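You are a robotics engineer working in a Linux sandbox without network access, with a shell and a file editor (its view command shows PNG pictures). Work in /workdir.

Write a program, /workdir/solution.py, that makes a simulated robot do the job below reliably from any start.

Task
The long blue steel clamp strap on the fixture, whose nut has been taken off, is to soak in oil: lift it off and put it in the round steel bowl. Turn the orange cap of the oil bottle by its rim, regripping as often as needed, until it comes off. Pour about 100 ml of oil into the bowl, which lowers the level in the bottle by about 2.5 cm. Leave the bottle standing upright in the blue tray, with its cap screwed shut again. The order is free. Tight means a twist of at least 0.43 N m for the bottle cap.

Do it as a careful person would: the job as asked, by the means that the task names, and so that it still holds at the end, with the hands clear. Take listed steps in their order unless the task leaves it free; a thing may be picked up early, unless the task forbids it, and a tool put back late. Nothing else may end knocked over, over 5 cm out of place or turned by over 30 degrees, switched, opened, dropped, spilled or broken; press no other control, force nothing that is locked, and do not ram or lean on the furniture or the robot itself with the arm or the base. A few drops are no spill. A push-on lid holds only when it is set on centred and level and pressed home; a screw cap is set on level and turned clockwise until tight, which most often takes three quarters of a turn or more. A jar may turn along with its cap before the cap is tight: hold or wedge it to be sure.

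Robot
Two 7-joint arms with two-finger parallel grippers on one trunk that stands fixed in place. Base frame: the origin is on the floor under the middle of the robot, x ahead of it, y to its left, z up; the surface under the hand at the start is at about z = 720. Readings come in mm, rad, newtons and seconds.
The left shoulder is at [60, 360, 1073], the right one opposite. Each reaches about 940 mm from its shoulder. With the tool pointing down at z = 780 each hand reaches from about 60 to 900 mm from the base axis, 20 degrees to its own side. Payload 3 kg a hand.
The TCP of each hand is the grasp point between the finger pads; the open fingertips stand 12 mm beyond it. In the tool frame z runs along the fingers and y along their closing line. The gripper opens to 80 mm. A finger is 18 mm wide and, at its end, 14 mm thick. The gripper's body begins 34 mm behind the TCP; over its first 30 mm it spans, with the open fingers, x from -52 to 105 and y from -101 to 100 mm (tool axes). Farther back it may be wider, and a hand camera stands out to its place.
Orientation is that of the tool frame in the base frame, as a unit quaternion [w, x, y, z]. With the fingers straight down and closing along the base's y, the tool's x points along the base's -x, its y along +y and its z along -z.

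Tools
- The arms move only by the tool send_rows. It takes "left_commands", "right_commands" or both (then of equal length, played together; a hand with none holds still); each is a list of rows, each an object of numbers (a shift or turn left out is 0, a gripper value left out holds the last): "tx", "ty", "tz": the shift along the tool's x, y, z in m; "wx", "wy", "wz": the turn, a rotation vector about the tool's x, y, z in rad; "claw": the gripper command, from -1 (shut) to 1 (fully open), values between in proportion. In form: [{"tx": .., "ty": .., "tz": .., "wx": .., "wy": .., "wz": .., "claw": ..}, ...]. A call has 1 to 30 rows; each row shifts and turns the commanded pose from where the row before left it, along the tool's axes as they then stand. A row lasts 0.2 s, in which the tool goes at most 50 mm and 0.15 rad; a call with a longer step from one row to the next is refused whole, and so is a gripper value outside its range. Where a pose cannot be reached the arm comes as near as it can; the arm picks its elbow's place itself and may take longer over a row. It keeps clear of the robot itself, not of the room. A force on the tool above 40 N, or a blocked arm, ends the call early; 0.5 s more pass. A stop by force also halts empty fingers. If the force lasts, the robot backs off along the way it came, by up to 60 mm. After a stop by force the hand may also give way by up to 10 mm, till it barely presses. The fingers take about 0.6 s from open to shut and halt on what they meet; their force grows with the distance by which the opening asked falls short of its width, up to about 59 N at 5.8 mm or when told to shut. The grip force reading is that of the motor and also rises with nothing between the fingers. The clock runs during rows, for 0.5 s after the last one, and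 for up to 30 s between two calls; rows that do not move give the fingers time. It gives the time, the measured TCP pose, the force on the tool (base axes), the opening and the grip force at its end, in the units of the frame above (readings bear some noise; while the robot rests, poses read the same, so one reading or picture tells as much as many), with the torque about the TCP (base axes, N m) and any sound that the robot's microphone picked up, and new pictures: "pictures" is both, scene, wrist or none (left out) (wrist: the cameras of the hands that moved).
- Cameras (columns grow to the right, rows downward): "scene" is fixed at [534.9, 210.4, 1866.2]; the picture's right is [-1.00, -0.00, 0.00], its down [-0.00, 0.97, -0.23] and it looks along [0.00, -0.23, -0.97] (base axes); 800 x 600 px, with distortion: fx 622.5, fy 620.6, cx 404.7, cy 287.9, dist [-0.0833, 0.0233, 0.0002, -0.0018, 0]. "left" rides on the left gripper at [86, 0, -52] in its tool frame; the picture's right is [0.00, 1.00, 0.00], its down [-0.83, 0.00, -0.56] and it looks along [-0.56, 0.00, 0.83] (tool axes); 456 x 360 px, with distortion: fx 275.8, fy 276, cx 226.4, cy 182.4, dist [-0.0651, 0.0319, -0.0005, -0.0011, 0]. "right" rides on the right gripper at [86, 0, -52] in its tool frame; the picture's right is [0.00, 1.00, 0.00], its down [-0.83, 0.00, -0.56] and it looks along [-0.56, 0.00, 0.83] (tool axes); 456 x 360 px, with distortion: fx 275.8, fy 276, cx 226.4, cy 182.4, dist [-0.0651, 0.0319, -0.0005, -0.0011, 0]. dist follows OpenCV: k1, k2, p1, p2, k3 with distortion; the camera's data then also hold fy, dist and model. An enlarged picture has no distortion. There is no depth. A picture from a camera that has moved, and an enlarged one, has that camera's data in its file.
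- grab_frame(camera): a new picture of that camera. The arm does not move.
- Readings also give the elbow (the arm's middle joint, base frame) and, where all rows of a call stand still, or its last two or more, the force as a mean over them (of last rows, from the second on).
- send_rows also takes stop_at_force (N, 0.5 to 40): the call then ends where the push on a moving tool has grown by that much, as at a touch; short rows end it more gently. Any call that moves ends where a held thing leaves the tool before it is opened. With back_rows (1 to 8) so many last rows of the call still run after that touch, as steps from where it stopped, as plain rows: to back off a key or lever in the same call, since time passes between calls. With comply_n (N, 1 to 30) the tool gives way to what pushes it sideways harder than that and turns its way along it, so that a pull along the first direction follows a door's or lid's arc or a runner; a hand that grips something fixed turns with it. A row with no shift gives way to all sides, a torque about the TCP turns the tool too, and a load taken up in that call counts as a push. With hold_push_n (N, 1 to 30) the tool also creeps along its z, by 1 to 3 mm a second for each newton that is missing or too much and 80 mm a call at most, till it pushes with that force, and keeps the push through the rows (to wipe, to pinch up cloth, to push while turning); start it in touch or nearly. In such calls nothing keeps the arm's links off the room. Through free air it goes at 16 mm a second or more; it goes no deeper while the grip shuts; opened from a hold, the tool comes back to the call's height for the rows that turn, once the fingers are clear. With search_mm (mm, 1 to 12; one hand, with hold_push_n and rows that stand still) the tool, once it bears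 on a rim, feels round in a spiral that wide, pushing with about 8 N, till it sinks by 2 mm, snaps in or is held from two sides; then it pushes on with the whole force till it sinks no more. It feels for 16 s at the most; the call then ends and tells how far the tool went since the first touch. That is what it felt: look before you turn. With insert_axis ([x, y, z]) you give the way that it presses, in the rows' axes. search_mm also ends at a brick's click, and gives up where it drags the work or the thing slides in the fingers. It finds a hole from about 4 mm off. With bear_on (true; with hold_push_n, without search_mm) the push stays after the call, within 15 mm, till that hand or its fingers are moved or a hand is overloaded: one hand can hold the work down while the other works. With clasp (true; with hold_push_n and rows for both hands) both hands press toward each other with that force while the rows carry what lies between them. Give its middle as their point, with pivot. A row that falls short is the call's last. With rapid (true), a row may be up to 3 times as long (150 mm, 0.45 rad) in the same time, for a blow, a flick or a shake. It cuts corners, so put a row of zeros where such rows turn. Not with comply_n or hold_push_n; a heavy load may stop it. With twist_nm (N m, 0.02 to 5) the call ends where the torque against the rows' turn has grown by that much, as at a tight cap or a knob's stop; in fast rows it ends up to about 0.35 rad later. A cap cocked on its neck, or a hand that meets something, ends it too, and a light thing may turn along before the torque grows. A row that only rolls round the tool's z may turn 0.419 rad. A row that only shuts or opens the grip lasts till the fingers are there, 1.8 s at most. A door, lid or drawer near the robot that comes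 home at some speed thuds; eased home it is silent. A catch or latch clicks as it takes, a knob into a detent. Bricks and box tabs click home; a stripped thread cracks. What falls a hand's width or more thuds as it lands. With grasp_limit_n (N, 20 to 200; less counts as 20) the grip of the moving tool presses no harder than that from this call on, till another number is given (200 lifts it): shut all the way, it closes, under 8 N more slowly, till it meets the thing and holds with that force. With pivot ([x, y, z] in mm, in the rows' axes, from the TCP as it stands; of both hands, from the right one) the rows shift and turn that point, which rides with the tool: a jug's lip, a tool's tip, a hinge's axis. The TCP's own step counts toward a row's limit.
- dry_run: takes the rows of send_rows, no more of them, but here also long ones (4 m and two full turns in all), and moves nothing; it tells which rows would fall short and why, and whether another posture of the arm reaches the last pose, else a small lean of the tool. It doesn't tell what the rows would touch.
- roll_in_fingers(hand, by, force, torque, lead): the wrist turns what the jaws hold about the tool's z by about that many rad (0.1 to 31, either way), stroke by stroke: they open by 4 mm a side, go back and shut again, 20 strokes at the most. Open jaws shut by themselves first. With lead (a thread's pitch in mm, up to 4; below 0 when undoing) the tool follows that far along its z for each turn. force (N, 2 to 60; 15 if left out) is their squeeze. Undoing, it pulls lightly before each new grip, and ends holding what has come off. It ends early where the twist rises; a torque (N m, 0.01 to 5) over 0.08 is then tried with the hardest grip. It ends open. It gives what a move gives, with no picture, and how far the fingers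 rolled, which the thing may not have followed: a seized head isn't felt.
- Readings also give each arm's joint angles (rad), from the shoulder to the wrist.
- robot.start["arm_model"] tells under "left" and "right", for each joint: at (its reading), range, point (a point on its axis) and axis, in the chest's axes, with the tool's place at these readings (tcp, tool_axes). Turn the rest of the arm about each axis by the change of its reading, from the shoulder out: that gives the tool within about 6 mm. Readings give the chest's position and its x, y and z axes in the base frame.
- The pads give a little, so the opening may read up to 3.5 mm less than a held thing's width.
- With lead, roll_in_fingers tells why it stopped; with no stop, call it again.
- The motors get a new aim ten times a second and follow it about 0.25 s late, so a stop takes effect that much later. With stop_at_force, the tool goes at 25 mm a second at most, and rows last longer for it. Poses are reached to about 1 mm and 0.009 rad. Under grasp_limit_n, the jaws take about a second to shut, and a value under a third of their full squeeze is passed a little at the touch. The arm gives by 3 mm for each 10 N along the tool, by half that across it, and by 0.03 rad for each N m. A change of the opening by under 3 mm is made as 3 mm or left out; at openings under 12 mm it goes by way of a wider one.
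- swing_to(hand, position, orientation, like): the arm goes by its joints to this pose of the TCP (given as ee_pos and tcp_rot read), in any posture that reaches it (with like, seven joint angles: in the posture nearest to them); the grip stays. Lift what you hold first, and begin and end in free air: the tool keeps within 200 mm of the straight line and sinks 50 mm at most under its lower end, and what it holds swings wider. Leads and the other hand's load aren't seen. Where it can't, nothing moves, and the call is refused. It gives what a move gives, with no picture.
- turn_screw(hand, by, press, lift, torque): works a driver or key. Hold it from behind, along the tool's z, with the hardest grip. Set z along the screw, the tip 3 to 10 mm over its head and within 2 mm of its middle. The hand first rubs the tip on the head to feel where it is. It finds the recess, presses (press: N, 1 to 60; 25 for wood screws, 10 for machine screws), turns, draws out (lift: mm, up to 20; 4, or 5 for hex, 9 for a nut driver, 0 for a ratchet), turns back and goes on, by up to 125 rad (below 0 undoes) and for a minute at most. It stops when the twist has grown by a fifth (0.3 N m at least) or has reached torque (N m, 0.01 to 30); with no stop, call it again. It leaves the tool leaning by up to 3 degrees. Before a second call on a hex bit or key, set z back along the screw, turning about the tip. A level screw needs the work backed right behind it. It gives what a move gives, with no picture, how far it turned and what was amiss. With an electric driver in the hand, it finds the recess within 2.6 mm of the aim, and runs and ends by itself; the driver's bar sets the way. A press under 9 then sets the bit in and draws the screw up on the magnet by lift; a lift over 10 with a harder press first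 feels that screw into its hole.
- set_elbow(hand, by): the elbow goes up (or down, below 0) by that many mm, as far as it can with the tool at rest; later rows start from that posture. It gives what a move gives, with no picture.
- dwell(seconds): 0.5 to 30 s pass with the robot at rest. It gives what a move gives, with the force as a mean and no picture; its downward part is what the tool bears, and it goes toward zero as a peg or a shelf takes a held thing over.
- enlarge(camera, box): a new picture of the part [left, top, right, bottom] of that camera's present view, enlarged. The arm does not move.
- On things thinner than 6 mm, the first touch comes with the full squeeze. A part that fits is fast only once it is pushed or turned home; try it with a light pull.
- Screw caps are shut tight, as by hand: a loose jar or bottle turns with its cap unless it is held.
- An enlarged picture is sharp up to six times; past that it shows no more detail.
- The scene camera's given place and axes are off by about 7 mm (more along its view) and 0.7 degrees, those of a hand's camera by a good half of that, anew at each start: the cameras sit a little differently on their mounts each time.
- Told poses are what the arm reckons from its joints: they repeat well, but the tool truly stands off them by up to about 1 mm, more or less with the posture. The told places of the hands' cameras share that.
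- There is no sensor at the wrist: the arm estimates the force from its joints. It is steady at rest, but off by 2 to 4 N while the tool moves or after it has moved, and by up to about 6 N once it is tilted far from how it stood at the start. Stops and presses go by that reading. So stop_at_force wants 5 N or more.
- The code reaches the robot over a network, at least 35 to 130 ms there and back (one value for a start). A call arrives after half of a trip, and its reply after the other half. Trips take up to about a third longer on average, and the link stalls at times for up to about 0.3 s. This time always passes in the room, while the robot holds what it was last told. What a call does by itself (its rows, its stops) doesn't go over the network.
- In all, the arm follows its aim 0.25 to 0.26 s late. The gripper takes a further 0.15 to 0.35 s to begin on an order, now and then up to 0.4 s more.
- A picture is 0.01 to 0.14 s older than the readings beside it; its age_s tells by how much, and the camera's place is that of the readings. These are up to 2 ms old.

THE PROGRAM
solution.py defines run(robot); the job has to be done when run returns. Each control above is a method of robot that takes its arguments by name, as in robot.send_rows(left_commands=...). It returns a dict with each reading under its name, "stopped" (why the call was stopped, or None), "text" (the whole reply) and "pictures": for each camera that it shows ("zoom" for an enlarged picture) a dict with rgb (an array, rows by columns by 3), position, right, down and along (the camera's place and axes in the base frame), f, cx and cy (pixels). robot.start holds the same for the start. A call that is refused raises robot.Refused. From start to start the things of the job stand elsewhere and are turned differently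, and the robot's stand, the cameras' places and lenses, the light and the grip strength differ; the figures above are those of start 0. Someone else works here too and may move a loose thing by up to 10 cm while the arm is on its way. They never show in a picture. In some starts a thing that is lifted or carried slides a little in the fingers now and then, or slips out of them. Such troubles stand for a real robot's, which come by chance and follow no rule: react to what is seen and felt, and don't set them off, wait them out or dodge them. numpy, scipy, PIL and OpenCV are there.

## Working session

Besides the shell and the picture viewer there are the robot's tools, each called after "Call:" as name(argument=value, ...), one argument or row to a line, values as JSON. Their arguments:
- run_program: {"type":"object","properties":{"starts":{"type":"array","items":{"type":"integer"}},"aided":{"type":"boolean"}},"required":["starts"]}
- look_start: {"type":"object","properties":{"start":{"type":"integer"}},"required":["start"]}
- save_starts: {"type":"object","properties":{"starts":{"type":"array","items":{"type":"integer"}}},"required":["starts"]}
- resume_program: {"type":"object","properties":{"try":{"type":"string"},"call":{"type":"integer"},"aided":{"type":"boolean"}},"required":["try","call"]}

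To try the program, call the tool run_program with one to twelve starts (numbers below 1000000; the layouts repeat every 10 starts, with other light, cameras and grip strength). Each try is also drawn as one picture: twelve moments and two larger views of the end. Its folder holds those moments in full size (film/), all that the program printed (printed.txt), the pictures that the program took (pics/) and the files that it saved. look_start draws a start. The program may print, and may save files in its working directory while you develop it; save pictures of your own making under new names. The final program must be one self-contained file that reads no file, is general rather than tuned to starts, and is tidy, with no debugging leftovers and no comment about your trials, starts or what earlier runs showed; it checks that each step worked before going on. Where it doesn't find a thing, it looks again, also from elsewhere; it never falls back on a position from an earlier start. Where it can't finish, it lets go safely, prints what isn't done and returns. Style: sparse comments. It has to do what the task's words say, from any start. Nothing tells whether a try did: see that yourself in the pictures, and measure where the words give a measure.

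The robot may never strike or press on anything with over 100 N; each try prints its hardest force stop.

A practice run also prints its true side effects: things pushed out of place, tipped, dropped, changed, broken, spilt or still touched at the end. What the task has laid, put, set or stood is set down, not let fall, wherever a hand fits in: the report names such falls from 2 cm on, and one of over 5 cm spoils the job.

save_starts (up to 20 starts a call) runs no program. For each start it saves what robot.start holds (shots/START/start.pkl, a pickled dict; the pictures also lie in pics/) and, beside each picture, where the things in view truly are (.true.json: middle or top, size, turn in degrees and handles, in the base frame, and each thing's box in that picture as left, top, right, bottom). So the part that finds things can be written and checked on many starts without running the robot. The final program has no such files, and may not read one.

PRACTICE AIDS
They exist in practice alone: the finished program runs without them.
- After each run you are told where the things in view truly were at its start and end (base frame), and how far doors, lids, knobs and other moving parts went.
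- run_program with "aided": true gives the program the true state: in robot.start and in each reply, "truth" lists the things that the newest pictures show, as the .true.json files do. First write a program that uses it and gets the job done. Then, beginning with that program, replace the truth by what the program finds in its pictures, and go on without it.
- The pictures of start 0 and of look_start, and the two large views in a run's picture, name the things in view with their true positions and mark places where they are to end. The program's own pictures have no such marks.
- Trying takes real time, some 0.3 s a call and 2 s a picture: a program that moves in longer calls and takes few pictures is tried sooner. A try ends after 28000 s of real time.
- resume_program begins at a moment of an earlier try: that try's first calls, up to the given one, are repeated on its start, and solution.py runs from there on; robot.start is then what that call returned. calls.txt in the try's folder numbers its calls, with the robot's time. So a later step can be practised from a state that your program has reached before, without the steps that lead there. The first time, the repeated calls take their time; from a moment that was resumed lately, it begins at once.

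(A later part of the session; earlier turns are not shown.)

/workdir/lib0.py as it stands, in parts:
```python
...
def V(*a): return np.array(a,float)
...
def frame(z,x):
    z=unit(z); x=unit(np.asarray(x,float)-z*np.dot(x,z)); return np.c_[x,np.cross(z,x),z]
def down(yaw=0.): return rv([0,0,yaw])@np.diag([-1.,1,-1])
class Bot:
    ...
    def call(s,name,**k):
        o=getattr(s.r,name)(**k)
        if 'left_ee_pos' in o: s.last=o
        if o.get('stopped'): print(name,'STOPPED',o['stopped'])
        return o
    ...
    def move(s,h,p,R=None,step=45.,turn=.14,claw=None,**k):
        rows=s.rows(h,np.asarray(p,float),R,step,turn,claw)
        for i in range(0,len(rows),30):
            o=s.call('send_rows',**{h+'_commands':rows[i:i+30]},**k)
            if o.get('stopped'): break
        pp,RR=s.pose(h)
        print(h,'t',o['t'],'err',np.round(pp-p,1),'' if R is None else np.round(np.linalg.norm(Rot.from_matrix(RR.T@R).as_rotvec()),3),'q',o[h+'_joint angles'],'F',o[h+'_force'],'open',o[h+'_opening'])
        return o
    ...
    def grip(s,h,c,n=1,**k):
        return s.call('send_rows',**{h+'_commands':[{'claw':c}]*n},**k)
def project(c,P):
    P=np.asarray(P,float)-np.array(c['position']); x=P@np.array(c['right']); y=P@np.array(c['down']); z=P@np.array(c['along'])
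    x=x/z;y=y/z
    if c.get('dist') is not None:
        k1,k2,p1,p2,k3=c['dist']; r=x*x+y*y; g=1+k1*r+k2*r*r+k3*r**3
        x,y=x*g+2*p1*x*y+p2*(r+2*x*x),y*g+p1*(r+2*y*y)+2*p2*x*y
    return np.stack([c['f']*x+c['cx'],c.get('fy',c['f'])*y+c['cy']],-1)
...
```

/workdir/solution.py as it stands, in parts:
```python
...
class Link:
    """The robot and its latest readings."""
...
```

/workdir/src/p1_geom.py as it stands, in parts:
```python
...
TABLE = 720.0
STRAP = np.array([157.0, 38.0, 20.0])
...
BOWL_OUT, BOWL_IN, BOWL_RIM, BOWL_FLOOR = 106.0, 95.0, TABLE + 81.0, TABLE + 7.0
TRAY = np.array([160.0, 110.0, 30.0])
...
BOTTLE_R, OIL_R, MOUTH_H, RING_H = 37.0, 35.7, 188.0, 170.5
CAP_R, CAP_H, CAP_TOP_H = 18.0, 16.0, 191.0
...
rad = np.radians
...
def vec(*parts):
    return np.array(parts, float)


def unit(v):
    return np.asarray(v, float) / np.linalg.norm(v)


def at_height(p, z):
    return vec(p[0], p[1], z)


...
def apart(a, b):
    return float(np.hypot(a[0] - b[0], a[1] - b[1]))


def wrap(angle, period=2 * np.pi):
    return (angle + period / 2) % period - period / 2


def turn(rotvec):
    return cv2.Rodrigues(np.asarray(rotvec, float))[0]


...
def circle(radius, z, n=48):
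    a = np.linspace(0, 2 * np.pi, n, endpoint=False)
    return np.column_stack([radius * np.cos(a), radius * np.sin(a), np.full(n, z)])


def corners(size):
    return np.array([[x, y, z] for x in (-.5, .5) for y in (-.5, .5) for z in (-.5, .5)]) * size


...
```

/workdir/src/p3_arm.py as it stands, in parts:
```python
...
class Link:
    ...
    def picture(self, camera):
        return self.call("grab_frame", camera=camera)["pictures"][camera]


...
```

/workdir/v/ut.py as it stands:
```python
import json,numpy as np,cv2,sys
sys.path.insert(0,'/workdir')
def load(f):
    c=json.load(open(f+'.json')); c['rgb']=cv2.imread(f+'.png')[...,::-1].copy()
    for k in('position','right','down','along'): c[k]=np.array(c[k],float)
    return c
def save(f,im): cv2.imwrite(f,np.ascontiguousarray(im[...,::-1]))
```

View /workdir/v/a.png

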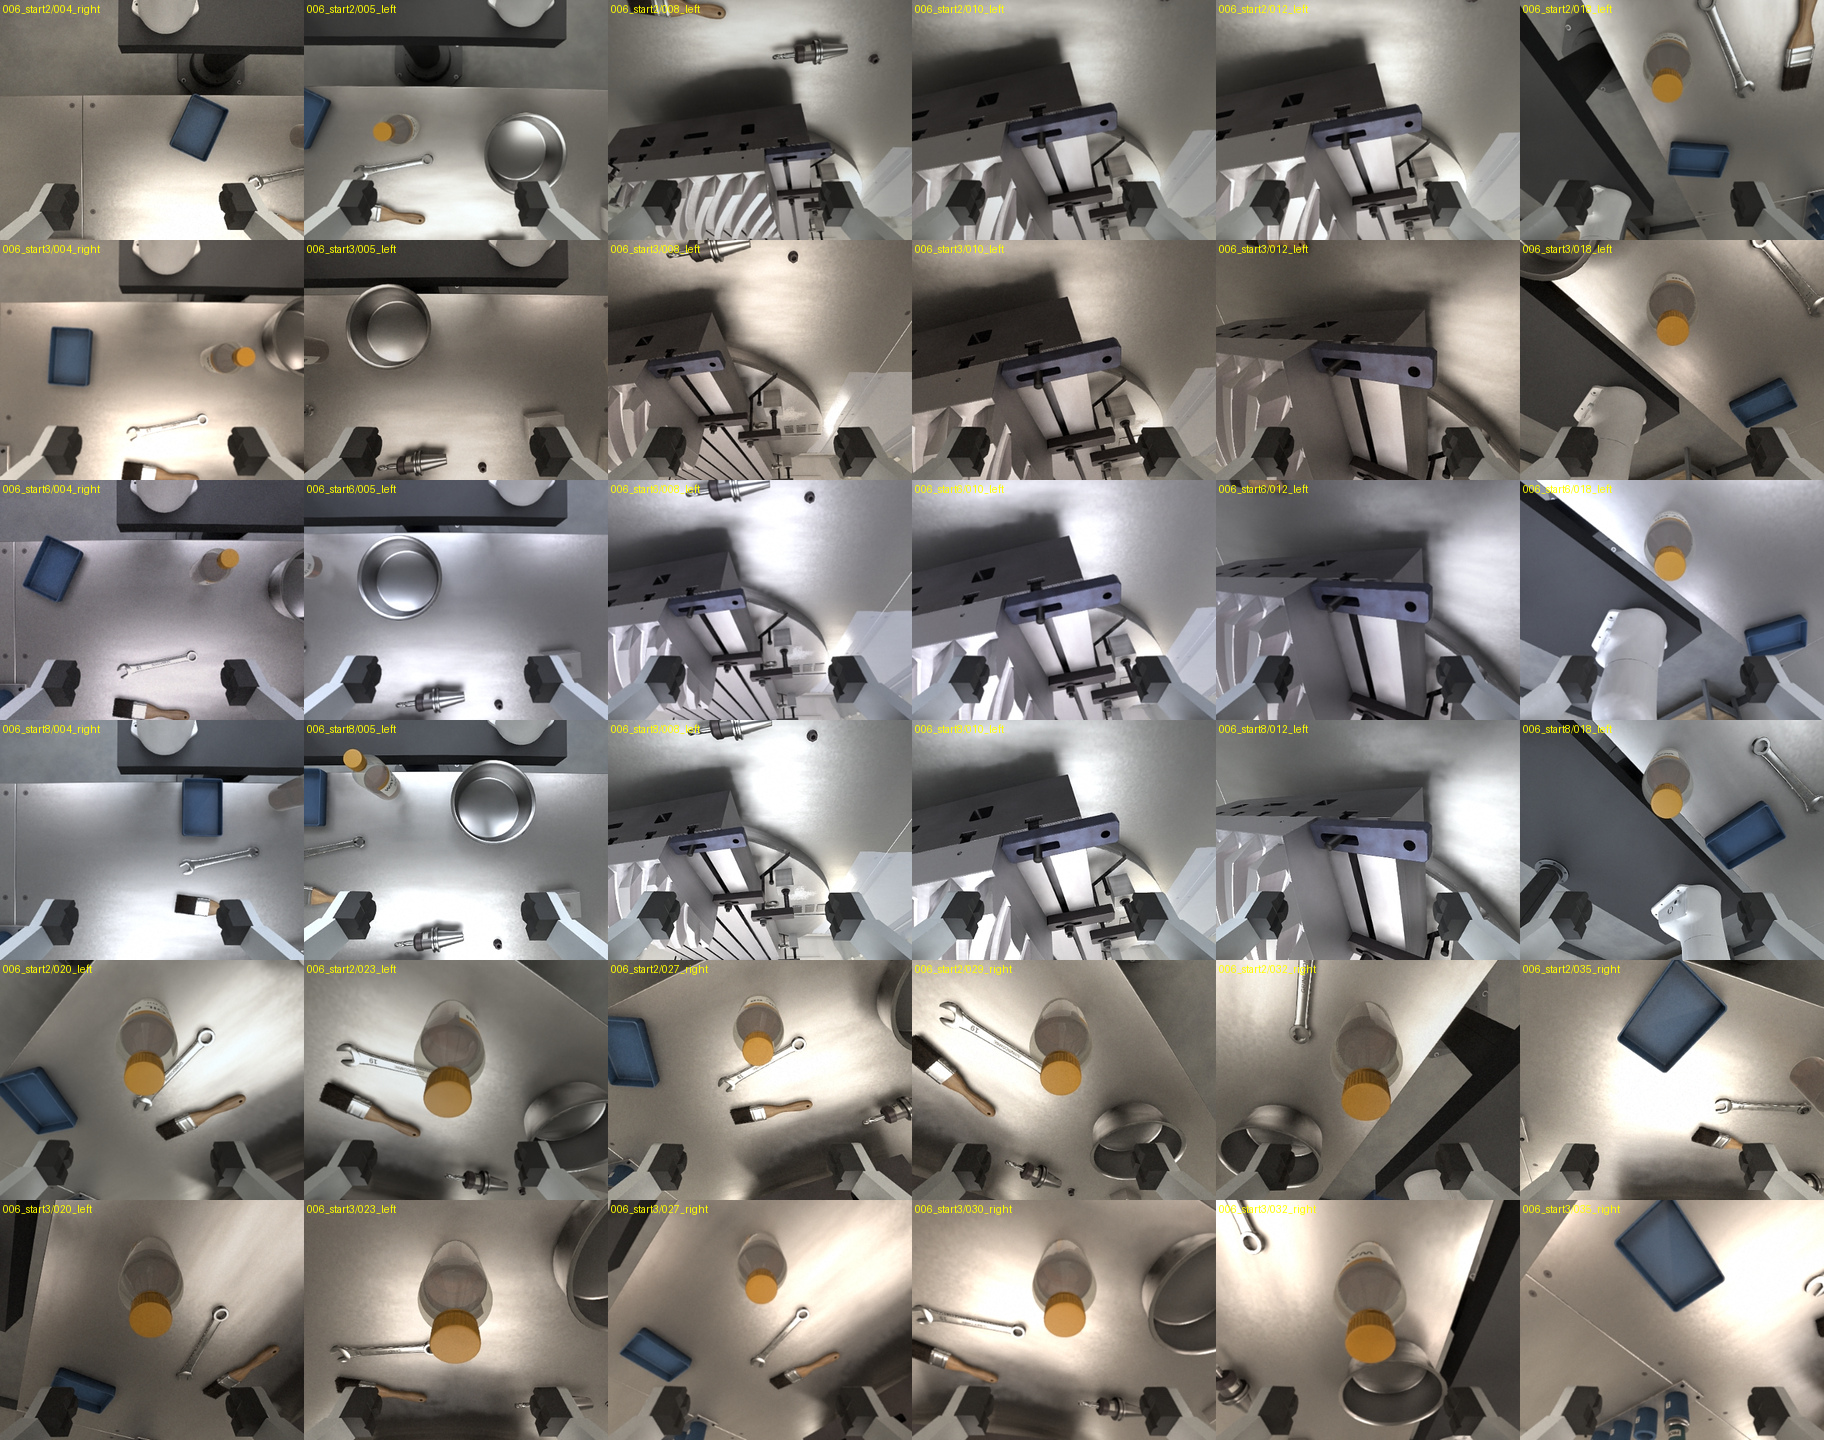

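```bash
cd /workdir; cat >> v/ut.py <<'E'
import glob,os
def truth(L):
    th={}
    for f in glob.glob('/workdir/shots/*/pics/000_*.true.json'):
        if int(f.split('/')[3])%10==L%10:
            for t in json.load(open(f))['things']: th[t['name']]=t
    return th
def pics(run): return [f[:-4] for f in sorted(glob.glob(f'/workdir/runs/{run}/pics/*.png'))]
def src():
    g={}
    for f in sorted(glob.glob('/workdir/src/p*.py')): exec(compile(open(f).read(),f,'exec'),g)
    return g
E
python3 - <<'E'
import sys; sys.path.insert(0,'v')
from ut import *; from lib0 import *
def wb(rgb):
    x=cv2.GaussianBlur(rgb.astype(np.float32),(0,0),.8)
    m=x.mean(2); ok=(m>50)&(x.max(2)<235)
    r=np.median((x[ok]/m[ok,None]),0)
    return x/r
rows=[]
for s in range(10):
    th=truth(s); fs=[f for f in pics(f'006_start{s}') if '000_' not in f]
    c=load(fs[3]); x=wb(c['rgb'])
    S=np.array(th['long stop strap']['centre']); u=V(.19,-.98,0); n=V(.98,.19,0)
    def at(c,x,P):
        uv=project(c,P).round().astype(int); return x[uv[1]-1:uv[1]+2,uv[0]-1:uv[0]+2].mean((0,1)).round().astype(int)
    o=[at(c,x,S-u*30+V(0,0,10)),at(c,x,S-u*30-n*19),at(c,x,S+u*10-n*30-V(0,0,40))]
    uv=project(c,S).astype(int); 
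    b=(x[...,2]-(x[...,0]+x[...,1])/2)/(x.mean(2)+12)
    crop=lambda a:a[max(0,uv[1]-60):max(0,uv[1]-60)+120,max(0,uv[0]-120):max(0,uv[0]-120)+240]
    rows.append(np.vstack([crop(np.clip(x*1.5,0,255).astype(np.uint8)),np.dstack([crop(np.clip(b*500+50,0,255).astype(np.uint8))]*3)]))
    c=load(fs[6]); x=wb(c['rgb']); C=np.array(th['bottle cap']['centre']); d=unit((c['position']-C)*[1,1,0])
    o+=[at(c,x,C+V(0,0,8)),at(c,x,C+d*18)]
    c=load(fs[11]); x=wb(c['rgb']); o+=[at(c,x,np.array(th['nut tray']['top']))]
    print(s,*o)
save('v/a.png',np.vstack([np.hstack(rows[:5]),np.hstack(rows[5:])]))
E
```

```text
0 [105 110 139] [36 34 42] [48 45 45] [195 149  69] [146 106  41] [ 69  88 115]
1 [103 109 135] [35 34 44] [47 46 47] [166 122  47] [108  77  32] [ 59  78 104]
2 [101 104 128] [30 30 38] [38 36 36] [165 127  66] [100  73  34] [ 83 103 132]
3 [ 99 105 129] [27 26 31] [36 34 35] [127  93  34] [77 56 25] [ 77  98 127]Traceback (most recent call last):
  File "<stdin>", line 20, in <module>
KeyError: 'bottle cap'
```

View /workdir/v/a.png

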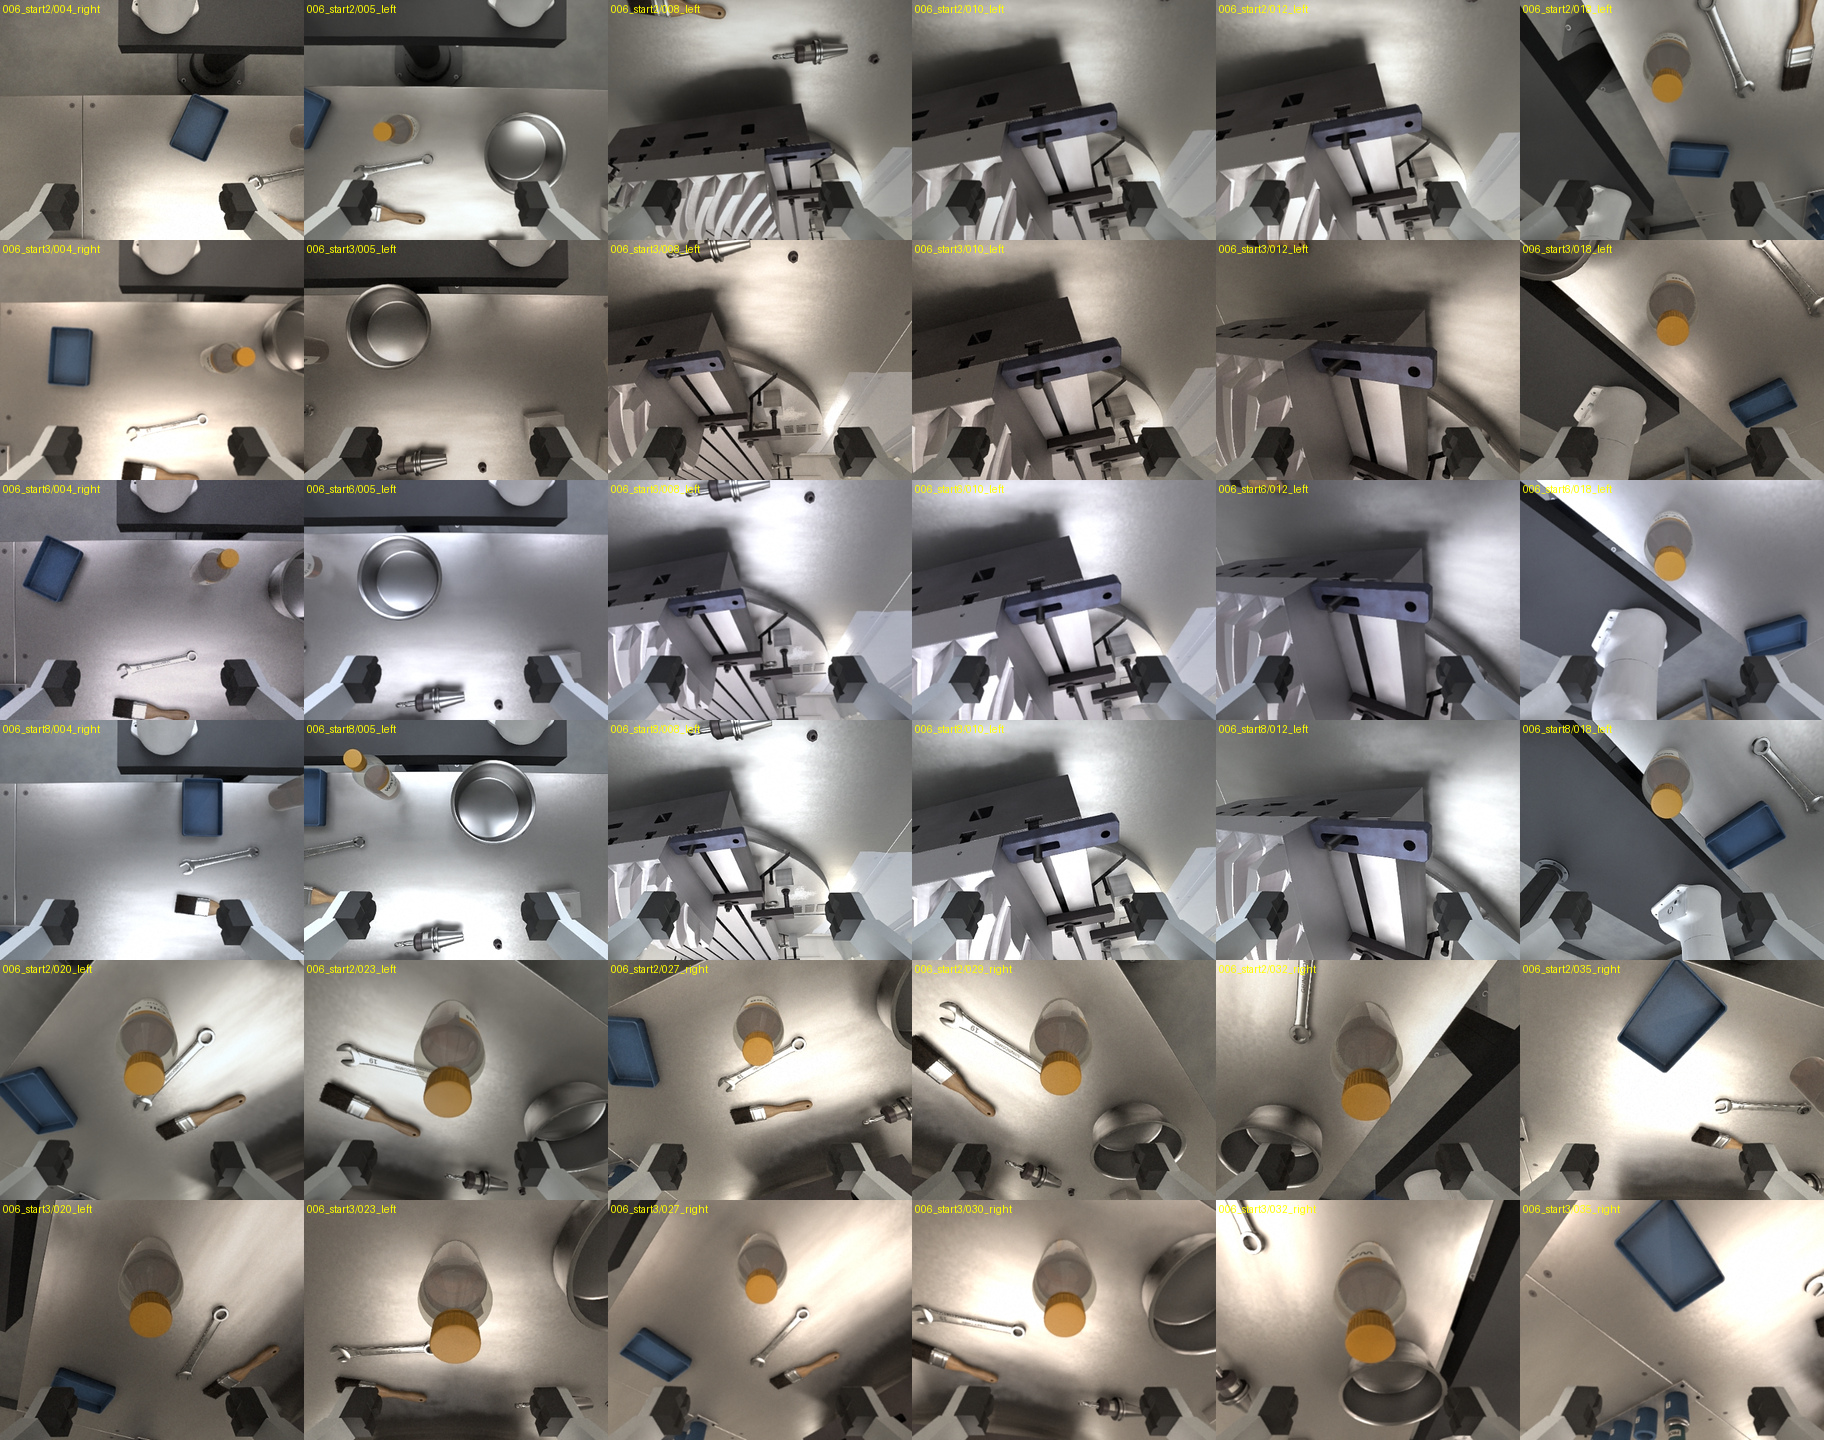

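```bash
cd /workdir; cat > src/p2_see.py <<'E'
# ---------------------------------------------------------------- seeing

CAP_ALONE = np.vstack([circle(CAP_R - 0.8, 0), circle(CAP_R, -1), circle(CAP_R, -CAP_H)])
CAP_AND_RING = np.vstack([CAP_ALONE, circle(CAP_R, RING_H - CAP_TOP_H - 0.5)])
RING = np.vstack([circle(CAP_R - 1.5, -1.5), circle(CAP_R, 0), circle(CAP_R - 1.5, 1.5)])


class View:
    """A picture with its camera, white-balanced on the grey surroundings."""

    def __init__(self, picture, arm=None):
        self.arm = arm
        self.told_place = np.array(picture["position"], float)
        self.told_axes = np.column_stack([picture["right"], picture["down"], picture["along"]])
        self.f = picture["f"]
        self.K = np.array([[self.f, 0, picture["cx"]], [0, picture.get("fy", self.f), picture["cy"]], [0, 0, 1]])
        self.dist = np.array(picture.get("dist", np.zeros(5)), float)
        rgb = cv2.GaussianBlur(np.asarray(picture["rgb"], np.float32), (0, 0), 0.7)
        grey = rgb.mean(2)
        usable = (grey > 40) & (rgb.max(2) < 240)
        self.rgb = rgb / np.median(rgb[usable] / grey[usable, None], 0) if usable.any() else rgb
        self.size = grey.shape

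    @property
    def camera(self):
        error = np.zeros(6) if self.arm is None else self.arm.mount_error
        return self.told_place + self.told_axes @ error[:3], self.told_axes @ turn(error[3:])

    def scale(self, point):
        """Millimetres per pixel at a point."""
        place, axes = self.camera
        return max((point - place) @ axes[:, 2], 1.0) / self.f

    def project(self, points):
        place, axes = self.camera
        local = (points - place) @ axes
        flat = local[..., :2] / np.maximum(local[..., 2:], 1.0)
        x, y = flat[..., 0], flat[..., 1]
        r = np.minimum(x * x + y * y, 2.0)
        k1, k2, p1, p2, k3 = self.dist
        gain = 1 + r * (k1 + r * (k2 + r * k3))
        bent = np.stack([x * gain + 2 * p1 * x * y + p2 * (r + 2 * x * x),
                         y * gain + 2 * p2 * x * y + p1 * (r + 2 * y * y)], -1)
        return np.clip(bent * self.K.diagonal()[:2] + self.K[:2, 2], -5e3, 5e3)

    def on_plane(self, pixels, z):
        """Where the rays through the pixels meet the height z."""
        place, axes = self.camera
        flat = cv2.undistortPoints(np.asarray(pixels, float).reshape(-1, 1, 2), self.K, self.dist)[:, 0]
        rays = np.column_stack([flat, np.ones(len(flat))]) @ axes.T
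        return place + rays * ((z - place[2]) / np.minimum(rays[:, 2:], -1e-3))

    def shows(self, pixels, margin=1.5):
        far = np.array(self.size[::-1]) - 1 - margin
        return ((pixels > margin) & (pixels < far)).all(-1)

    def sample(self, image, points):
        """The image's values at a grid of points, and which of them are in the picture."""
        pixels = self.project(points).astype(np.float32)
        return cv2.remap(image, pixels[..., 0], pixels[..., 1], cv2.INTER_LINEAR), self.shows(pixels)

    def mask(self, colour):
        r, g, b = np.moveaxis(cv2.GaussianBlur(self.rgb, (0, 0), 1.0) if colour == "violet" else self.rgb, 2, 0)
        if colour == "orange":
            return (r - b > 0.40 * r + 4) & (g > 0.5 * r) & (g < 0.93 * r) & (g - b > 0.9 * (r - g))
        if colour == "blue":
            return (b - r > 0.22 * b + 3) & (g - r > 0.2 * (b - r))
        return (b - (r + g) / 2 > 0.035 * (r + g + b) + 0.8) & (g - r < 0.42 * (b - r) + 1)

    def blobs(self, colour, join=3):
        mask = cv2.morphologyEx(self.mask(colour).astype(np.uint8), cv2.MORPH_CLOSE, np.ones((join, join), np.uint8))
        mask = cv2.morphologyEx(mask, cv2.MORPH_OPEN, cv2.getStructuringElement(cv2.MORPH_ELLIPSE, (3, 3)))
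        contours, _ = cv2.findContours(mask, cv2.RETR_EXTERNAL, cv2.CHAIN_APPROX_NONE)
        return [Blob(self, c) for c in contours if cv2.contourArea(c) > 40]


class Blob:
    """A patch of one colour, to be compared with the outline of a convex shape."""

    def __init__(self, view, contour):
        self.view, self.contour = view, contour
        edge = contour[:, 0].astype(float)
        edge = edge[view.shows(edge)]
        self.edge = edge[::max(1, len(edge) // 120)]

    def footprint(self, z):
        """Middle, length, width and heading of the patch, taken to lie at the height z."""
        flat = self.view.on_plane(self.contour[:, 0], z)[:, :2].astype(np.float32)
        (x, y), (a, b), angle = cv2.minAreaRect(flat)
        return vec(x, y, z), max(a, b), min(a, b), rad(angle + (90 if b > a else 0))

    def gaps(self, points):
        """How far each edge pixel lies outside the outline of the points, in pixels."""
        pixels = self.view.project(points)
        hull = pixels[cv2.convexHull(pixels.astype(np.float32), returnPoints=False)[:, 0]]
        along = np.roll(hull, -1, 0) - hull
        normal = along[:, ::-1] * [1, -1] / (np.linalg.norm(along, axis=1)[:, None] + 1e-9)
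        return (self.edge @ normal.T - (hull * normal).sum(1)).max(1) + 0.5

    def match(self, points):
        """The share of the shape's outline that the patch fills, and the share of the patch inside it."""
        shape, patch = np.zeros((2, *self.view.size), np.uint8)
        cv2.fillConvexPoly(shape, cv2.convexHull(self.view.project(points).round().astype(np.int32)), 1)
        cv2.drawContours(patch, [self.contour], -1, 1, -1)
        both = int((shape & patch).sum())
        return both / max(int(shape.sum()), 1), both / int(patch.sum())


def fit(blobs, shape_at, guess, spread):
    """The values near guess (give or take spread) for which shape_at(values) has the blobs' outlines."""
    guess, spread = np.array(guess, float), np.array(spread, float)

    def misfit(x, softness):
        points = shape_at(guess + x[:-1] * spread)
        parts = [x]
        for blob in blobs:
            gaps = (blob.gaps(points) - 0.5 * x[-1]) / softness
            parts.append(np.sign(gaps) * np.sqrt(np.log1p(gaps ** 2)) * softness * 5 / np.sqrt(len(gaps) + 1))
        return np.concatenate(parts)

    x = np.zeros(len(guess) + 1)
    for softness in (4.0, 1.0):
        x = optimize.least_squares(misfit, x + 1e-3, args=(softness,), diff_step=1e-3, xtol=1e-4, ftol=1e-4,
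                                   max_nfev=30).x
    return guess + x[:-1] * spread


def box_at(size):
    return lambda v: corners(size) @ turn([0, 0, v[3]]).T + v[:3]


def see_box(view, colour, size, z, z_spread, least_fill=0.75):
    """Middle and heading of the box of this colour and size that best matches a patch in the view, or None."""
    best, best_score = None, 0.0
    for blob in view.blobs(colour, 5):
        middle, length, width, yaw = blob.footprint(z)
        if len(blob.edge) < 20 or not (0.6 * size[0] < length < 1.5 * size[0] and 0.4 * size[1] < width < size[1] + 70):
            continue
        for first_yaw in [yaw] if size[0] > 2 * size[1] else [yaw, yaw + np.pi / 2]:
            found = fit([blob], box_at(size), [*middle, first_yaw], [30, 30, z_spread, 0.5])
            fill, inside = blob.match(box_at(size)(found))
            whole = view.shows(view.project(box_at(size)(found))).mean()
            if fill > least_fill and inside > 0.85 and whole > 0.7 and fill * inside > best_score:
                best, best_score = found, fill * inside
    return best


def see_cap(view, z=TABLE + CAP_TOP_H, shape=CAP_AND_RING):
    """The middle of the cap's top at about the height z and its patch in the view, or None."""
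    best, best_score = None, 0.72
    for blob in view.blobs("orange"):
        middle, length, width, _ = blob.footprint(z - 8)
        if len(blob.edge) < 12 or not (28 < width < 60 and length < 110):
            continue
        top = fit([blob], lambda v: shape + v, at_height(middle, z), [20, 20, 1])
        fill, inside = blob.match(shape + top)
        if fill * inside > best_score and view.shows(view.project(shape + top), 0).all():
            best, best_score = (top, blob), fill * inside
    return best


def calibrate(blobs, top):
    """Fits the cap's place together with how the hand cameras that saw it sit on their mounts."""
    arms = list(dict.fromkeys(blob.view.arm for blob in blobs))

    def shape_at(values):
        for i, arm in enumerate(arms):
            arm.mount_error = values[3 + 6 * i:9 + 6 * i]
        return CAP_AND_RING + values[:3]

    values = fit(blobs, shape_at, np.r_[top[:2], TABLE + CAP_TOP_H, np.zeros(6 * len(arms))],
                 np.r_[20, 20, 1, np.tile([3, 3, 3, 0.005, 0.005, 0.005], len(arms))])
    shape_at(values)
    return values[:3]


def rim_votes(view, middle, reach, pitch):
    """For a grid of centres, how well the picture's edges follow the two circles of the bowl's rim."""
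    rim = int(BOWL_OUT / pitch) + 2
    steps = np.arange(-int(reach / pitch) - rim, int(reach / pitch) + rim + 1) * pitch
    x, y = np.meshgrid(steps, steps)
    grey, seen = view.sample(np.log(view.rgb.mean(2) + 15), np.dstack([x, y, 0 * x]) + at_height(middle, BOWL_RIM))
    seen = ndimage.binary_erosion(seen, iterations=2)
    grey = cv2.GaussianBlur(grey, (0, 0), 0.8)
    slope = (cv2.Sobel(grey, -1, 1, 0) + 1j * cv2.Sobel(grey, -1, 0, 1)) / (8 * pitch)
    edges = seen * slope ** 2 / (abs(slope) ** 2 + 0.02 ** 2)
    steps = np.arange(-rim, rim + 1) * pitch
    offset = steps[None] + 1j * steps[:, None]
    rings = sum(np.exp(-0.5 * ((abs(offset) - r) / (0.6 * pitch)) ** 2) for r in (BOWL_IN, BOWL_OUT))
    votes = signal.fftconvolve(edges, rings * np.exp(-2j * np.angle(offset)), "valid").real
    shown = signal.fftconvolve(seen.astype(float), rings, "valid")
    score = votes / np.maximum(shown, 0.7 * rings.sum())
    i, j = np.unravel_index(score.argmax(), score.shape)
    return at_height(middle, BOWL_RIM) + vec(x[0, j + rim], y[i + rim, 0], 0), score[i, j]


def see_bowl(view, near, reach, least=0.25):
    """The middle of the bowl's rim within reach of a place, or None."""
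    middle, score = rim_votes(view, near, reach, 3.0)
    if score < 0.6 * least:
        return None
    middle, score = rim_votes(view, middle, 6, 1.0)
    view.bowl_score = score
    return middle if score > least else None


E
cat > v/t_see.py <<'E'
import sys,time; sys.path.insert(0,'v')
from ut import *
g=src(); globals().update(g)
np.set_printoptions(precision=1,suppress=True,linewidth=200)
class A:
    def __init__(s): s.mount_error=np.zeros(6)
for s in range(10):
    th=truth(s); arms={'left':A(),'right':A()}
    vs=[(f.split('/')[-1],View(load(f),arms.get(f.split('_')[-1]))) for f in pics(f'006_start{s}')]
    C=at_height(th['way oil bottle']['centre'],911); t0=time.time()
    caps=[see_cap(v) for n,v in vs]
    print(s,'cap',' '.join('-' if c is None else '%.0f'%apart(c[0],C) for c in caps),end=' | ')
    bl=[c[1] for c,(n,v) in zip(caps,vs) if c is not None and v.arm is not None and apart(c[0],C)<20]
    t1=time.time();top=calibrate(bl,C+3); print(top-C,*[a.mount_error*[1,1,1,1e3,1e3,1e3] for a in arms.values()],'%.1f %.1f'%(t1-t0,time.time()-t1))
    S=np.array(th['long stop strap']['centre'])
    r=[see_box(v,'violet',STRAP,950,10) for n,v in vs]
    print('  strap',' '.join('-' if c is None else str(np.r_[c[:3]-S,wrap(np.degrees(c[3])+79,180)]) for c in r))
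    T=np.array(th['nut tray']['top'])
    r=[see_box(v,'blue',TRAY,735,1) for n,v in vs]
    print('  tray',' '.join('-' if c is None else '%.0f/%.0f'%(apart(c,T),wrap(np.degrees(c[3])-th['nut tray']['yaw'],180)) for c in r))
    B=np.array(th['rinse bowl']['centre'])
    r=[(see_bowl(v,vec(400,100,0),450,.05),getattr(v,'bowl_score',0)) for n,v in vs]
    print('  bowl',' '.join('-' if c is None else '%.0f/%.2f'%(apart(c,B),sc) for c,sc in r))
E
python3 v/t_see.py
```

```text
0 cap - - 7 - 3 - - - 2 1 1 5 6 6 7 7 | [-0.2 -0.7 -0.4] [-2.7  1.  -0.2  8.4  7.9  1.4] [-0.8  4.1  1.4 -1.6 -8.7 -0.8] 0.2 0.3
  strap - - [ 7.3 -7.5  2.5 -0.3] - - [ 4.3 -0.7 -2.9 -0.5] [ 1.4  0.  -2.5 -0.3] [ 2.4 -2.9 -3.2  0.2] - - - - - - - [ 6.9 -8.   3.3 -0.4]
  tray - - 9/-1 4/0 1/-0 - - - 3/-1 2/-0 - 4/-0 - - 2/-0 9/-1
  bowl 2/0.68 276/0.14 4/0.70 420/0.19 1/0.83 426/0.21 428/0.16 436/0.30 566/0.21 1/0.36 5/0.70 4/0.45 6/0.68 2/0.51 15/0.33 5/0.80
1 cap - - 8 - 2 - - - 3 3 2 5 5 4 9 8 | [ 0.6 -0.1  0.5] [-3.5  1.2  0.4  0.3  6.9 -0.4] [-0.6 -3.3  1.7  1.6 -3.3 -5.6] 0.2 0.3
  strap [ 9.9 -2.1 -7.4 -1.4] - [18.3 15.3 -7.  -2. ] - - [ 2.1 -0.2 -2.6 -0.4] [ 0.5 -0.3 -1.  -0.3] [ 1.5 -1.7 -2.  -0.3] - - - - - - - [17.9 15.2 -6.4 -1.9]
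  tray - - 8/1 4/0 - - - - 4/1 1/1 33/-90 4/0 - - 2/0 -
  bowl 449/0.18 745/0.21 11/0.64 277/0.24 2/0.88 557/0.21 558/0.17 551/0.29 330/0.28 317/0.25 5/0.33 377/0.19 7/0.53 7/0.49 393/0.19 11/0.65
2 cap - - 10 - 6 - - - 5 6 5 3 3 4 - 10 | [-0.4 -0.4  0. ] [ 4.6 -1.6 -2.3 -2.7  3.7 -3.7] [ 0.8 -3.4  0.7 -1.9  1.6  0.6] 0.2 0.3
  strap [10.1 -2.9 -5.1 -2.4] - - - - [ 4.6 -0.4 -2.6 -1.3] [ 2.1 -0.9 -2.5 -0.7] [ 1.6 -0.9 -2.3 -0.8] - - - - - - - [-1.4 -8.4 -6.4 -2.1]
  tray - - - 3/0 - - - - 2/-0 2/-0 - - - - 0/0 -
  bowl 1/0.87 350/0.14 6/0.59 825/0.18 2/0.63 352/0.20 363/0.17 364/0.17 751/0.18 420/0.20 18/0.26 4/0.23 2/0.45 7/0.50 341/0.23 6/0.70
3 cap - - 27 7 - - - - 2 3 3 4 4 4 - 27 | [-0.4 -0.9  0.2] [-0.4 -3.5  5.5 -4.7 -1.  -0.2] [-1.9 -2.5  3.7  6.1 -2.7 -4.8] 0.2 0.3
  strap [ 3.3 -2.3 -0.2 -0.9] - - - - [ 8.2 -7.5 -5.6 -0.3] [ 1.7 -1.7 -1.4 -0.4] [ 2.7 -3.7 -1.9  0.2] - - - - - - - -
  tray - - 22/-0 4/1 - - - - 8/1 - - 6/-0 - - 2/0 -
  bowl 492/0.20 415/0.14 33/0.74 5/0.31 1/0.80 540/0.26 542/0.17 556/0.31 196/0.20 287/0.17 5/0.29 294/0.12 5/0.49 7/0.61 - 33/0.72
4 cap - - 4 - 8 - - - 7 6 6 1 1 1 - 4 | [ 0.   0.1 -0.6] [ 1.6  4.   4.7 -1.6  3.2  5.1] [ 0.7 -0.2  0.6 -2.9  0.3 -0.1] 0.2 0.3
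  strap [  5.3 -10.4  -7.7  -1.2] [ 15.6  11.3 -15.2  -2.1] [-2.7 -0.  -3.4 -1.9] - - [ 2.9 -2.6 -2.4 -1.3] [ 1.7 -1.1 -1.8 -1.2] [ 1.8 -2.9 -3.6 -0.7] - - - - - - - [-3.4  0.2 -2.3 -1.7]
  tray - - 10/-0 1/-0 - - - - 3/-0 7/-1 - - - - 2/-0 10/-0
  bowl 4/0.41 6/0.36 4/0.81 598/0.16 2/0.88 400/0.25 278/0.17 400/0.30 605/0.26 3/0.66 6/0.69 3/0.78 2/0.59 507/0.19 546/0.15 4/0.82
5 cap - - 14 - 2 - - - 2 1 1 2 3 4 - 14 | [ 0.2  0.4 -0.2] [ 0.1  0.6 -3.2  1.   9.1 -4.3] [ 4.1 -0.2 -4.5 -0.7 -4.7 -4.5] 0.2 0.3
  strap - - [ -0.6 -16.5  -3.1  -0.4] - - [ 7.8 -5.1 -8.6 -0.5] [ 1.8  0.2 -2.6 -0.3] [ 2.6 -3.4 -5.  -0.1] - - - - - - - [ -1.  -16.4  -2.5  -0.7]
  tray - - 17/-1 1/-0 - - - - 3/-0 1/-0 - 4/-0 - - 1/-0 17/-0
  bowl 481/0.16 464/0.18 14/0.49 610/0.18 1/0.88 513/0.26 432/0.17 457/0.31 624/0.21 355/0.22 10/0.37 337/0.27 7/0.51 13/0.40 481/0.25 14/0.89
6 cap - - - 2 - - - - 3 3 2 1 1 1 - - | [-0.2  0.2 -0. ] [ 1.3  2.  -0.8 -0.4  1.9  1. ] [ 0.3 -0.4 -0.4 -3.   2.9  1.3] 0.2 0.3
  strap [-1.9 -2.8  2.4 -1. ] - - - - [ 2.4 -4.1 -2.  -0.8] [-1.  -1.7  0.3 -0.9] [ 0.3 -1.6 -0.4 -0.4] - - - - - - - -
  tray - - 22/-0 3/0 - - - - 5/0 - - 1/1 - - 2/0 22/-0
  bowl 425/0.20 439/0.12 20/0.66 440/0.17 1/0.82 500/0.27 514/0.19 535/0.31 479/0.20 399/0.15 4/0.30 475/0.19 10/0.46 9/0.54 - 18/0.66
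7 cap - - 13 - - - - - 3 3 3 1 2 4 - 13 | [-0.7  0.5  0.3] [ 2.1  2.2 -0.4  0.8 -1.8 -1.9] [ 1.1 -2.7  2.7 -1.5 -1.8 -1.7] 0.1 0.2
  strap - - [-2.3  8.5 -4.3 -1.1] - - [ 3.9 -6.8 -2.4  0.2] [ 0.2 -1.8 -1.1  0.2] [ 0.3 -2.  -0.5  0.5] - - - - - - - [-2.3  8.5 -4.3 -1.1]
  tray - - - 2/-0 - - - - 3/-0 8/-1 - 3/-1 - - 2/-0 -
  bowl 505/0.13 734/0.17 9/0.71 534/0.18 4/0.86 540/0.26 556/0.18 469/0.30 655/0.20 603/0.20 436/0.23 439/0.23 435/0.21 7/0.43 496/0.28 9/0.70
8 cap - - 17 - 8 - - - 6 7 7 3 2 4 - 17 | [-0.8 -0.3 -0.2] [ 4.   4.1  2.4 -1.2 -1.6 -0.1] [ 2.1 -2.8 -0.9 -3.8 -1.1 -1.2] 0.1 0.3
  strap - - [19.5 -6.3  1.4 -0.6] - - [ 3.5 -4.3 -4.3 -0.7] [-0.1 -1.1 -1.5 -0.9] [ 0.8 -3.  -2.9 -0.3] - - - - - - - [18.7 -6.6  2.5 -0.7]
  tray - - 22/0 3/0 - - - - 4/-0 4/-1 - 3/-0 - - 0/0 22/1
  bowl 527/0.11 572/0.20 17/0.84 596/0.24 1/0.82 589/0.24 497/0.17 543/0.31 332/0.29 624/0.20 6/0.36 4/0.44 4/0.44 241/0.30 482/0.24 17/0.82
9 cap - - 10 - - - - - 5 4 4 4 4 3 - 10 | [-0.  -0.7  0.2] [-3.2  1.5  2.2 -9.3  0.9  1.9] [ 1.5 -1.7  0.4  3.4  3.   1.7] 0.2 0.2
  strap [ 2.1 -0.8 -0.9 -1.3] - [ 9.4 -2.2 -1.6 -0.6] - - [ 2.9 -1.  -2.6 -0.7] [ 1.3 -1.1 -1.6 -0.5] [ 2.2 -2.3 -2.9 -0.2] - - - - - - - [ 9.3 -2.2 -1.  -0.6]
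  tray - - - 1/-0 - - - - 4/1 3/1 - 2/0 - - 2/-0 -
  bowl 477/0.21 671/0.19 12/0.47 456/0.19 2/0.84 535/0.23 375/0.16 545/0.30 362/0.18 385/0.17 4/0.46 3/0.35 5/0.65 9/0.51 438/0.19 8/0.78
```

```bash
cd /workdir
cat > e5.py <<'E'
def tr(o,*names):
    for t in o.get('truth') or []:
        if t['name'] in names: print('   ',t['name'],t['centre'],t['yaw'],t['tilt'])
def short(o): print({k:v for k,v in o.items() if k in('t','left_ee_pos','left_force','left_ft_torque','left_opening','right_force','stopped','fingers rolled','strokes') or 'sound' in k or 'heard' in k or 'twist' in k})
def run(robot):
    link=Link(robot); 
    link.readings=dict(robot.start)
    b=Bot(robot)
    R0=frame([0,1,0],[0,0,1])
    b.move('right',V(404,-38,920),R0)
    b.move('right',V(404,-38,820),R0)
    b.move('right',V(404,-38,808),R0,stop_at_force=6)
    b.grip('right',1); b.grip('right',-1)
    o=robot.grab_frame(camera='right'); tr(o,'way oil bottle')
    b.move('left',V(405,-33,980),down(0))
    b.move('left',V(405,-33,930),down(0))
    o=robot.grab_frame(camera='left'); tr(o,'way oil bottle','bottle cap')
    o=b.move('left',V(405,-33,905),down(0),step=3,stop_at_force=8); short(o)
    o=robot.grab_frame(camera='left'); tr(o,'way oil bottle','bottle cap')
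    o=b.call('roll_in_fingers',hand='left',by=15.,force=40.,torque=.7,lead=3.); short(o); print(o['text'][-300:])
    o=robot.grab_frame(camera='left'); tr(o,'way oil bottle','bottle cap')
E
cat lib0.py kin.py e5.py | grep -v 'link' > solution.py
```

```text
(no output)
```

Call:
resume_program(
  try="005_start0",
  call=62,
  aided=true,
)

```text
start 0: the program ran to its end; ended at 211 s after 13 calls; force stops 0; side effects: way oil is still touched; picture: runs/007_start0/film.png
truly, at the start (base frame, mm): long stop strap middle [839.0, 120.0, 950.0], turned -79.0 degrees; rinse bowl middle [426.0, 147.0, 760.0], turned 173.0 degrees; way oil bottle middle [404.0, -33.0, 814.0], turned 90.0 degrees; nut tray top [340.0, -175.0, 724.0], turned -34.0 degrees; bottle cap middle [404.0, -33.0, 903.0], turned 90.0 degrees; spanner middle [503.0, -150.0, 725.0], turned -78.0 degrees; chip brush middle [643.0, -170.0, 728.0], turned -98.0 degrees; hardware tray middle [340.0, -175.0, 735.0], turned -34.0 degrees
truly, at the end (base frame, mm): long stop strap middle [839.0, 120.0, 950.0], turned -79.0 degrees; rinse bowl middle [426.0, 147.0, 760.0], turned 173.0 degrees; way oil bottle middle [404.0, -33.0, 814.0], turned 90.0 degrees; bottle cap middle [404.0, -33.0, 904.0], turned -113.0 degrees; hardware tray middle [340.0, -175.0, 735.0], turned -34.0 degrees; spanner middle [503.0, -150.0, 725.0], turned -78.0 degrees; chip brush middle [643.0, -170.0, 728.0], turned -98.0 degrees; ball-nose milling tool middle [675.0, 154.0, 750.0], turned 8.0 degrees
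right t 156.8 err [-0.2 -0.2 -0.2] 0.008 q [-0.272, 0.33, 0.602, 2.599, 1.819, 1.316, 0.201] F [4.0, -2.2, -1.9] open 72.8
right t 157.9 err [1.3 0.  0.2] 0.004 q [-0.206, 0.695, 0.487, 2.447, 1.744, 1.26, 0.003] F [1.3, -2.8, -4.4] open 72.8
send_rows STOPPED stopped in row 1 (right hand): the force on the tool changed by as much as was asked; the commanded pose now lies on the row's line, as far along as the tool got
right t 159.2 err [-0.3  0.3  2.3] 0.0 q [-0.199, 0.726, 0.476, 2.433, 1.738, 1.258, -0.014] F [2.4, -1.9, -4.0] open 72.8
    way oil bottle [404.0, -33.0, 814.0] 90.0 0
left t 165.8 err [-0.4  0.3 -0.1] 0.004 q [0.579, 0.044, 0.271, 2.269, -0.012, 0.833, 0.857] F [0.2, 1.8, 1.1] open 34.3
left t 167.5 err [ 1.  -0.1  1. ] 0.003 q [0.583, 0.136, 0.265, 2.302, -0.058, 0.71, 0.89] F [1.8, 1.4, -0.4] open 34.3
    way oil bottle [404.0, -33.0, 814.0] 90.0 0
    bottle cap [406.0, -33.0, 925.0] 78.0 0
send_rows STOPPED stopped in row 6 (left hand): the force on the tool changed by as much as was asked; the commanded pose now lies on the row's line, as far along as the tool got
left t 169.3 err [ 0.7 -0.4 16.3] 0.003 q [0.585, 0.154, 0.265, 2.307, -0.066, 0.686, 0.897] F [1.3, 1.3, 3.3] open 34.3
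{'stopped': "stopped in row 6 (left hand): the force on the tool changed by as much as was asked; the commanded pose now lies on the row's line, as far along as the tool got", 't': 169.3, 'left_ee_pos': [405.7, -33.4, 921.3], 'left_force': [1.3, 1.3, 3.3], 'left_ft_torque': [0.04, 0.37, -0.12], 'left_opening': 34.3, 'right_force': [2.5, -1.5, -2.1]}
    way oil bottle [404.0, -33.0, 814.0] 90.0 0
    bottle cap [406.0, -33.0, 916.0] 78.0 0
roll_in_fingers STOPPED the twist at the wrist rose to the torque asked for
{'stopped': 'the twist at the wrist rose to the torque asked for', 't': 211.3, 'left_ee_pos': [403.7, -33.3, 916.0], 'left_force': [0.9, -1.1, 0.5], 'left_ft_torque': [0.26, 0.17, -0.03], 'left_opening': 52.5, 'right_force': [1.8, -1.4, -0.9], 'fingers rolled': 9.425, 'strokes': 5}
ght_joint angles: [-0.199, 0.724, 0.476, 2.433, 1.738, 1.257, -0.016]
right_elbow: [327.0, -374.9, 1261.0]
chest position: [0.1, -0.1, 1073.0]
chest axes: [[1.0, 0.0, 0.0], [0.0, 1.0, 0.0], [0.0, 0.0, 1.0]]
fingers rolled: 9.425
strokes: 5
stopped: the twist at the wrist rose to the torque asked for
    way oil bottle [404.0, -33.0, 814.0] 90.0 0
    bottle cap [404.0, -33.0, 904.0] -113.0 0
```

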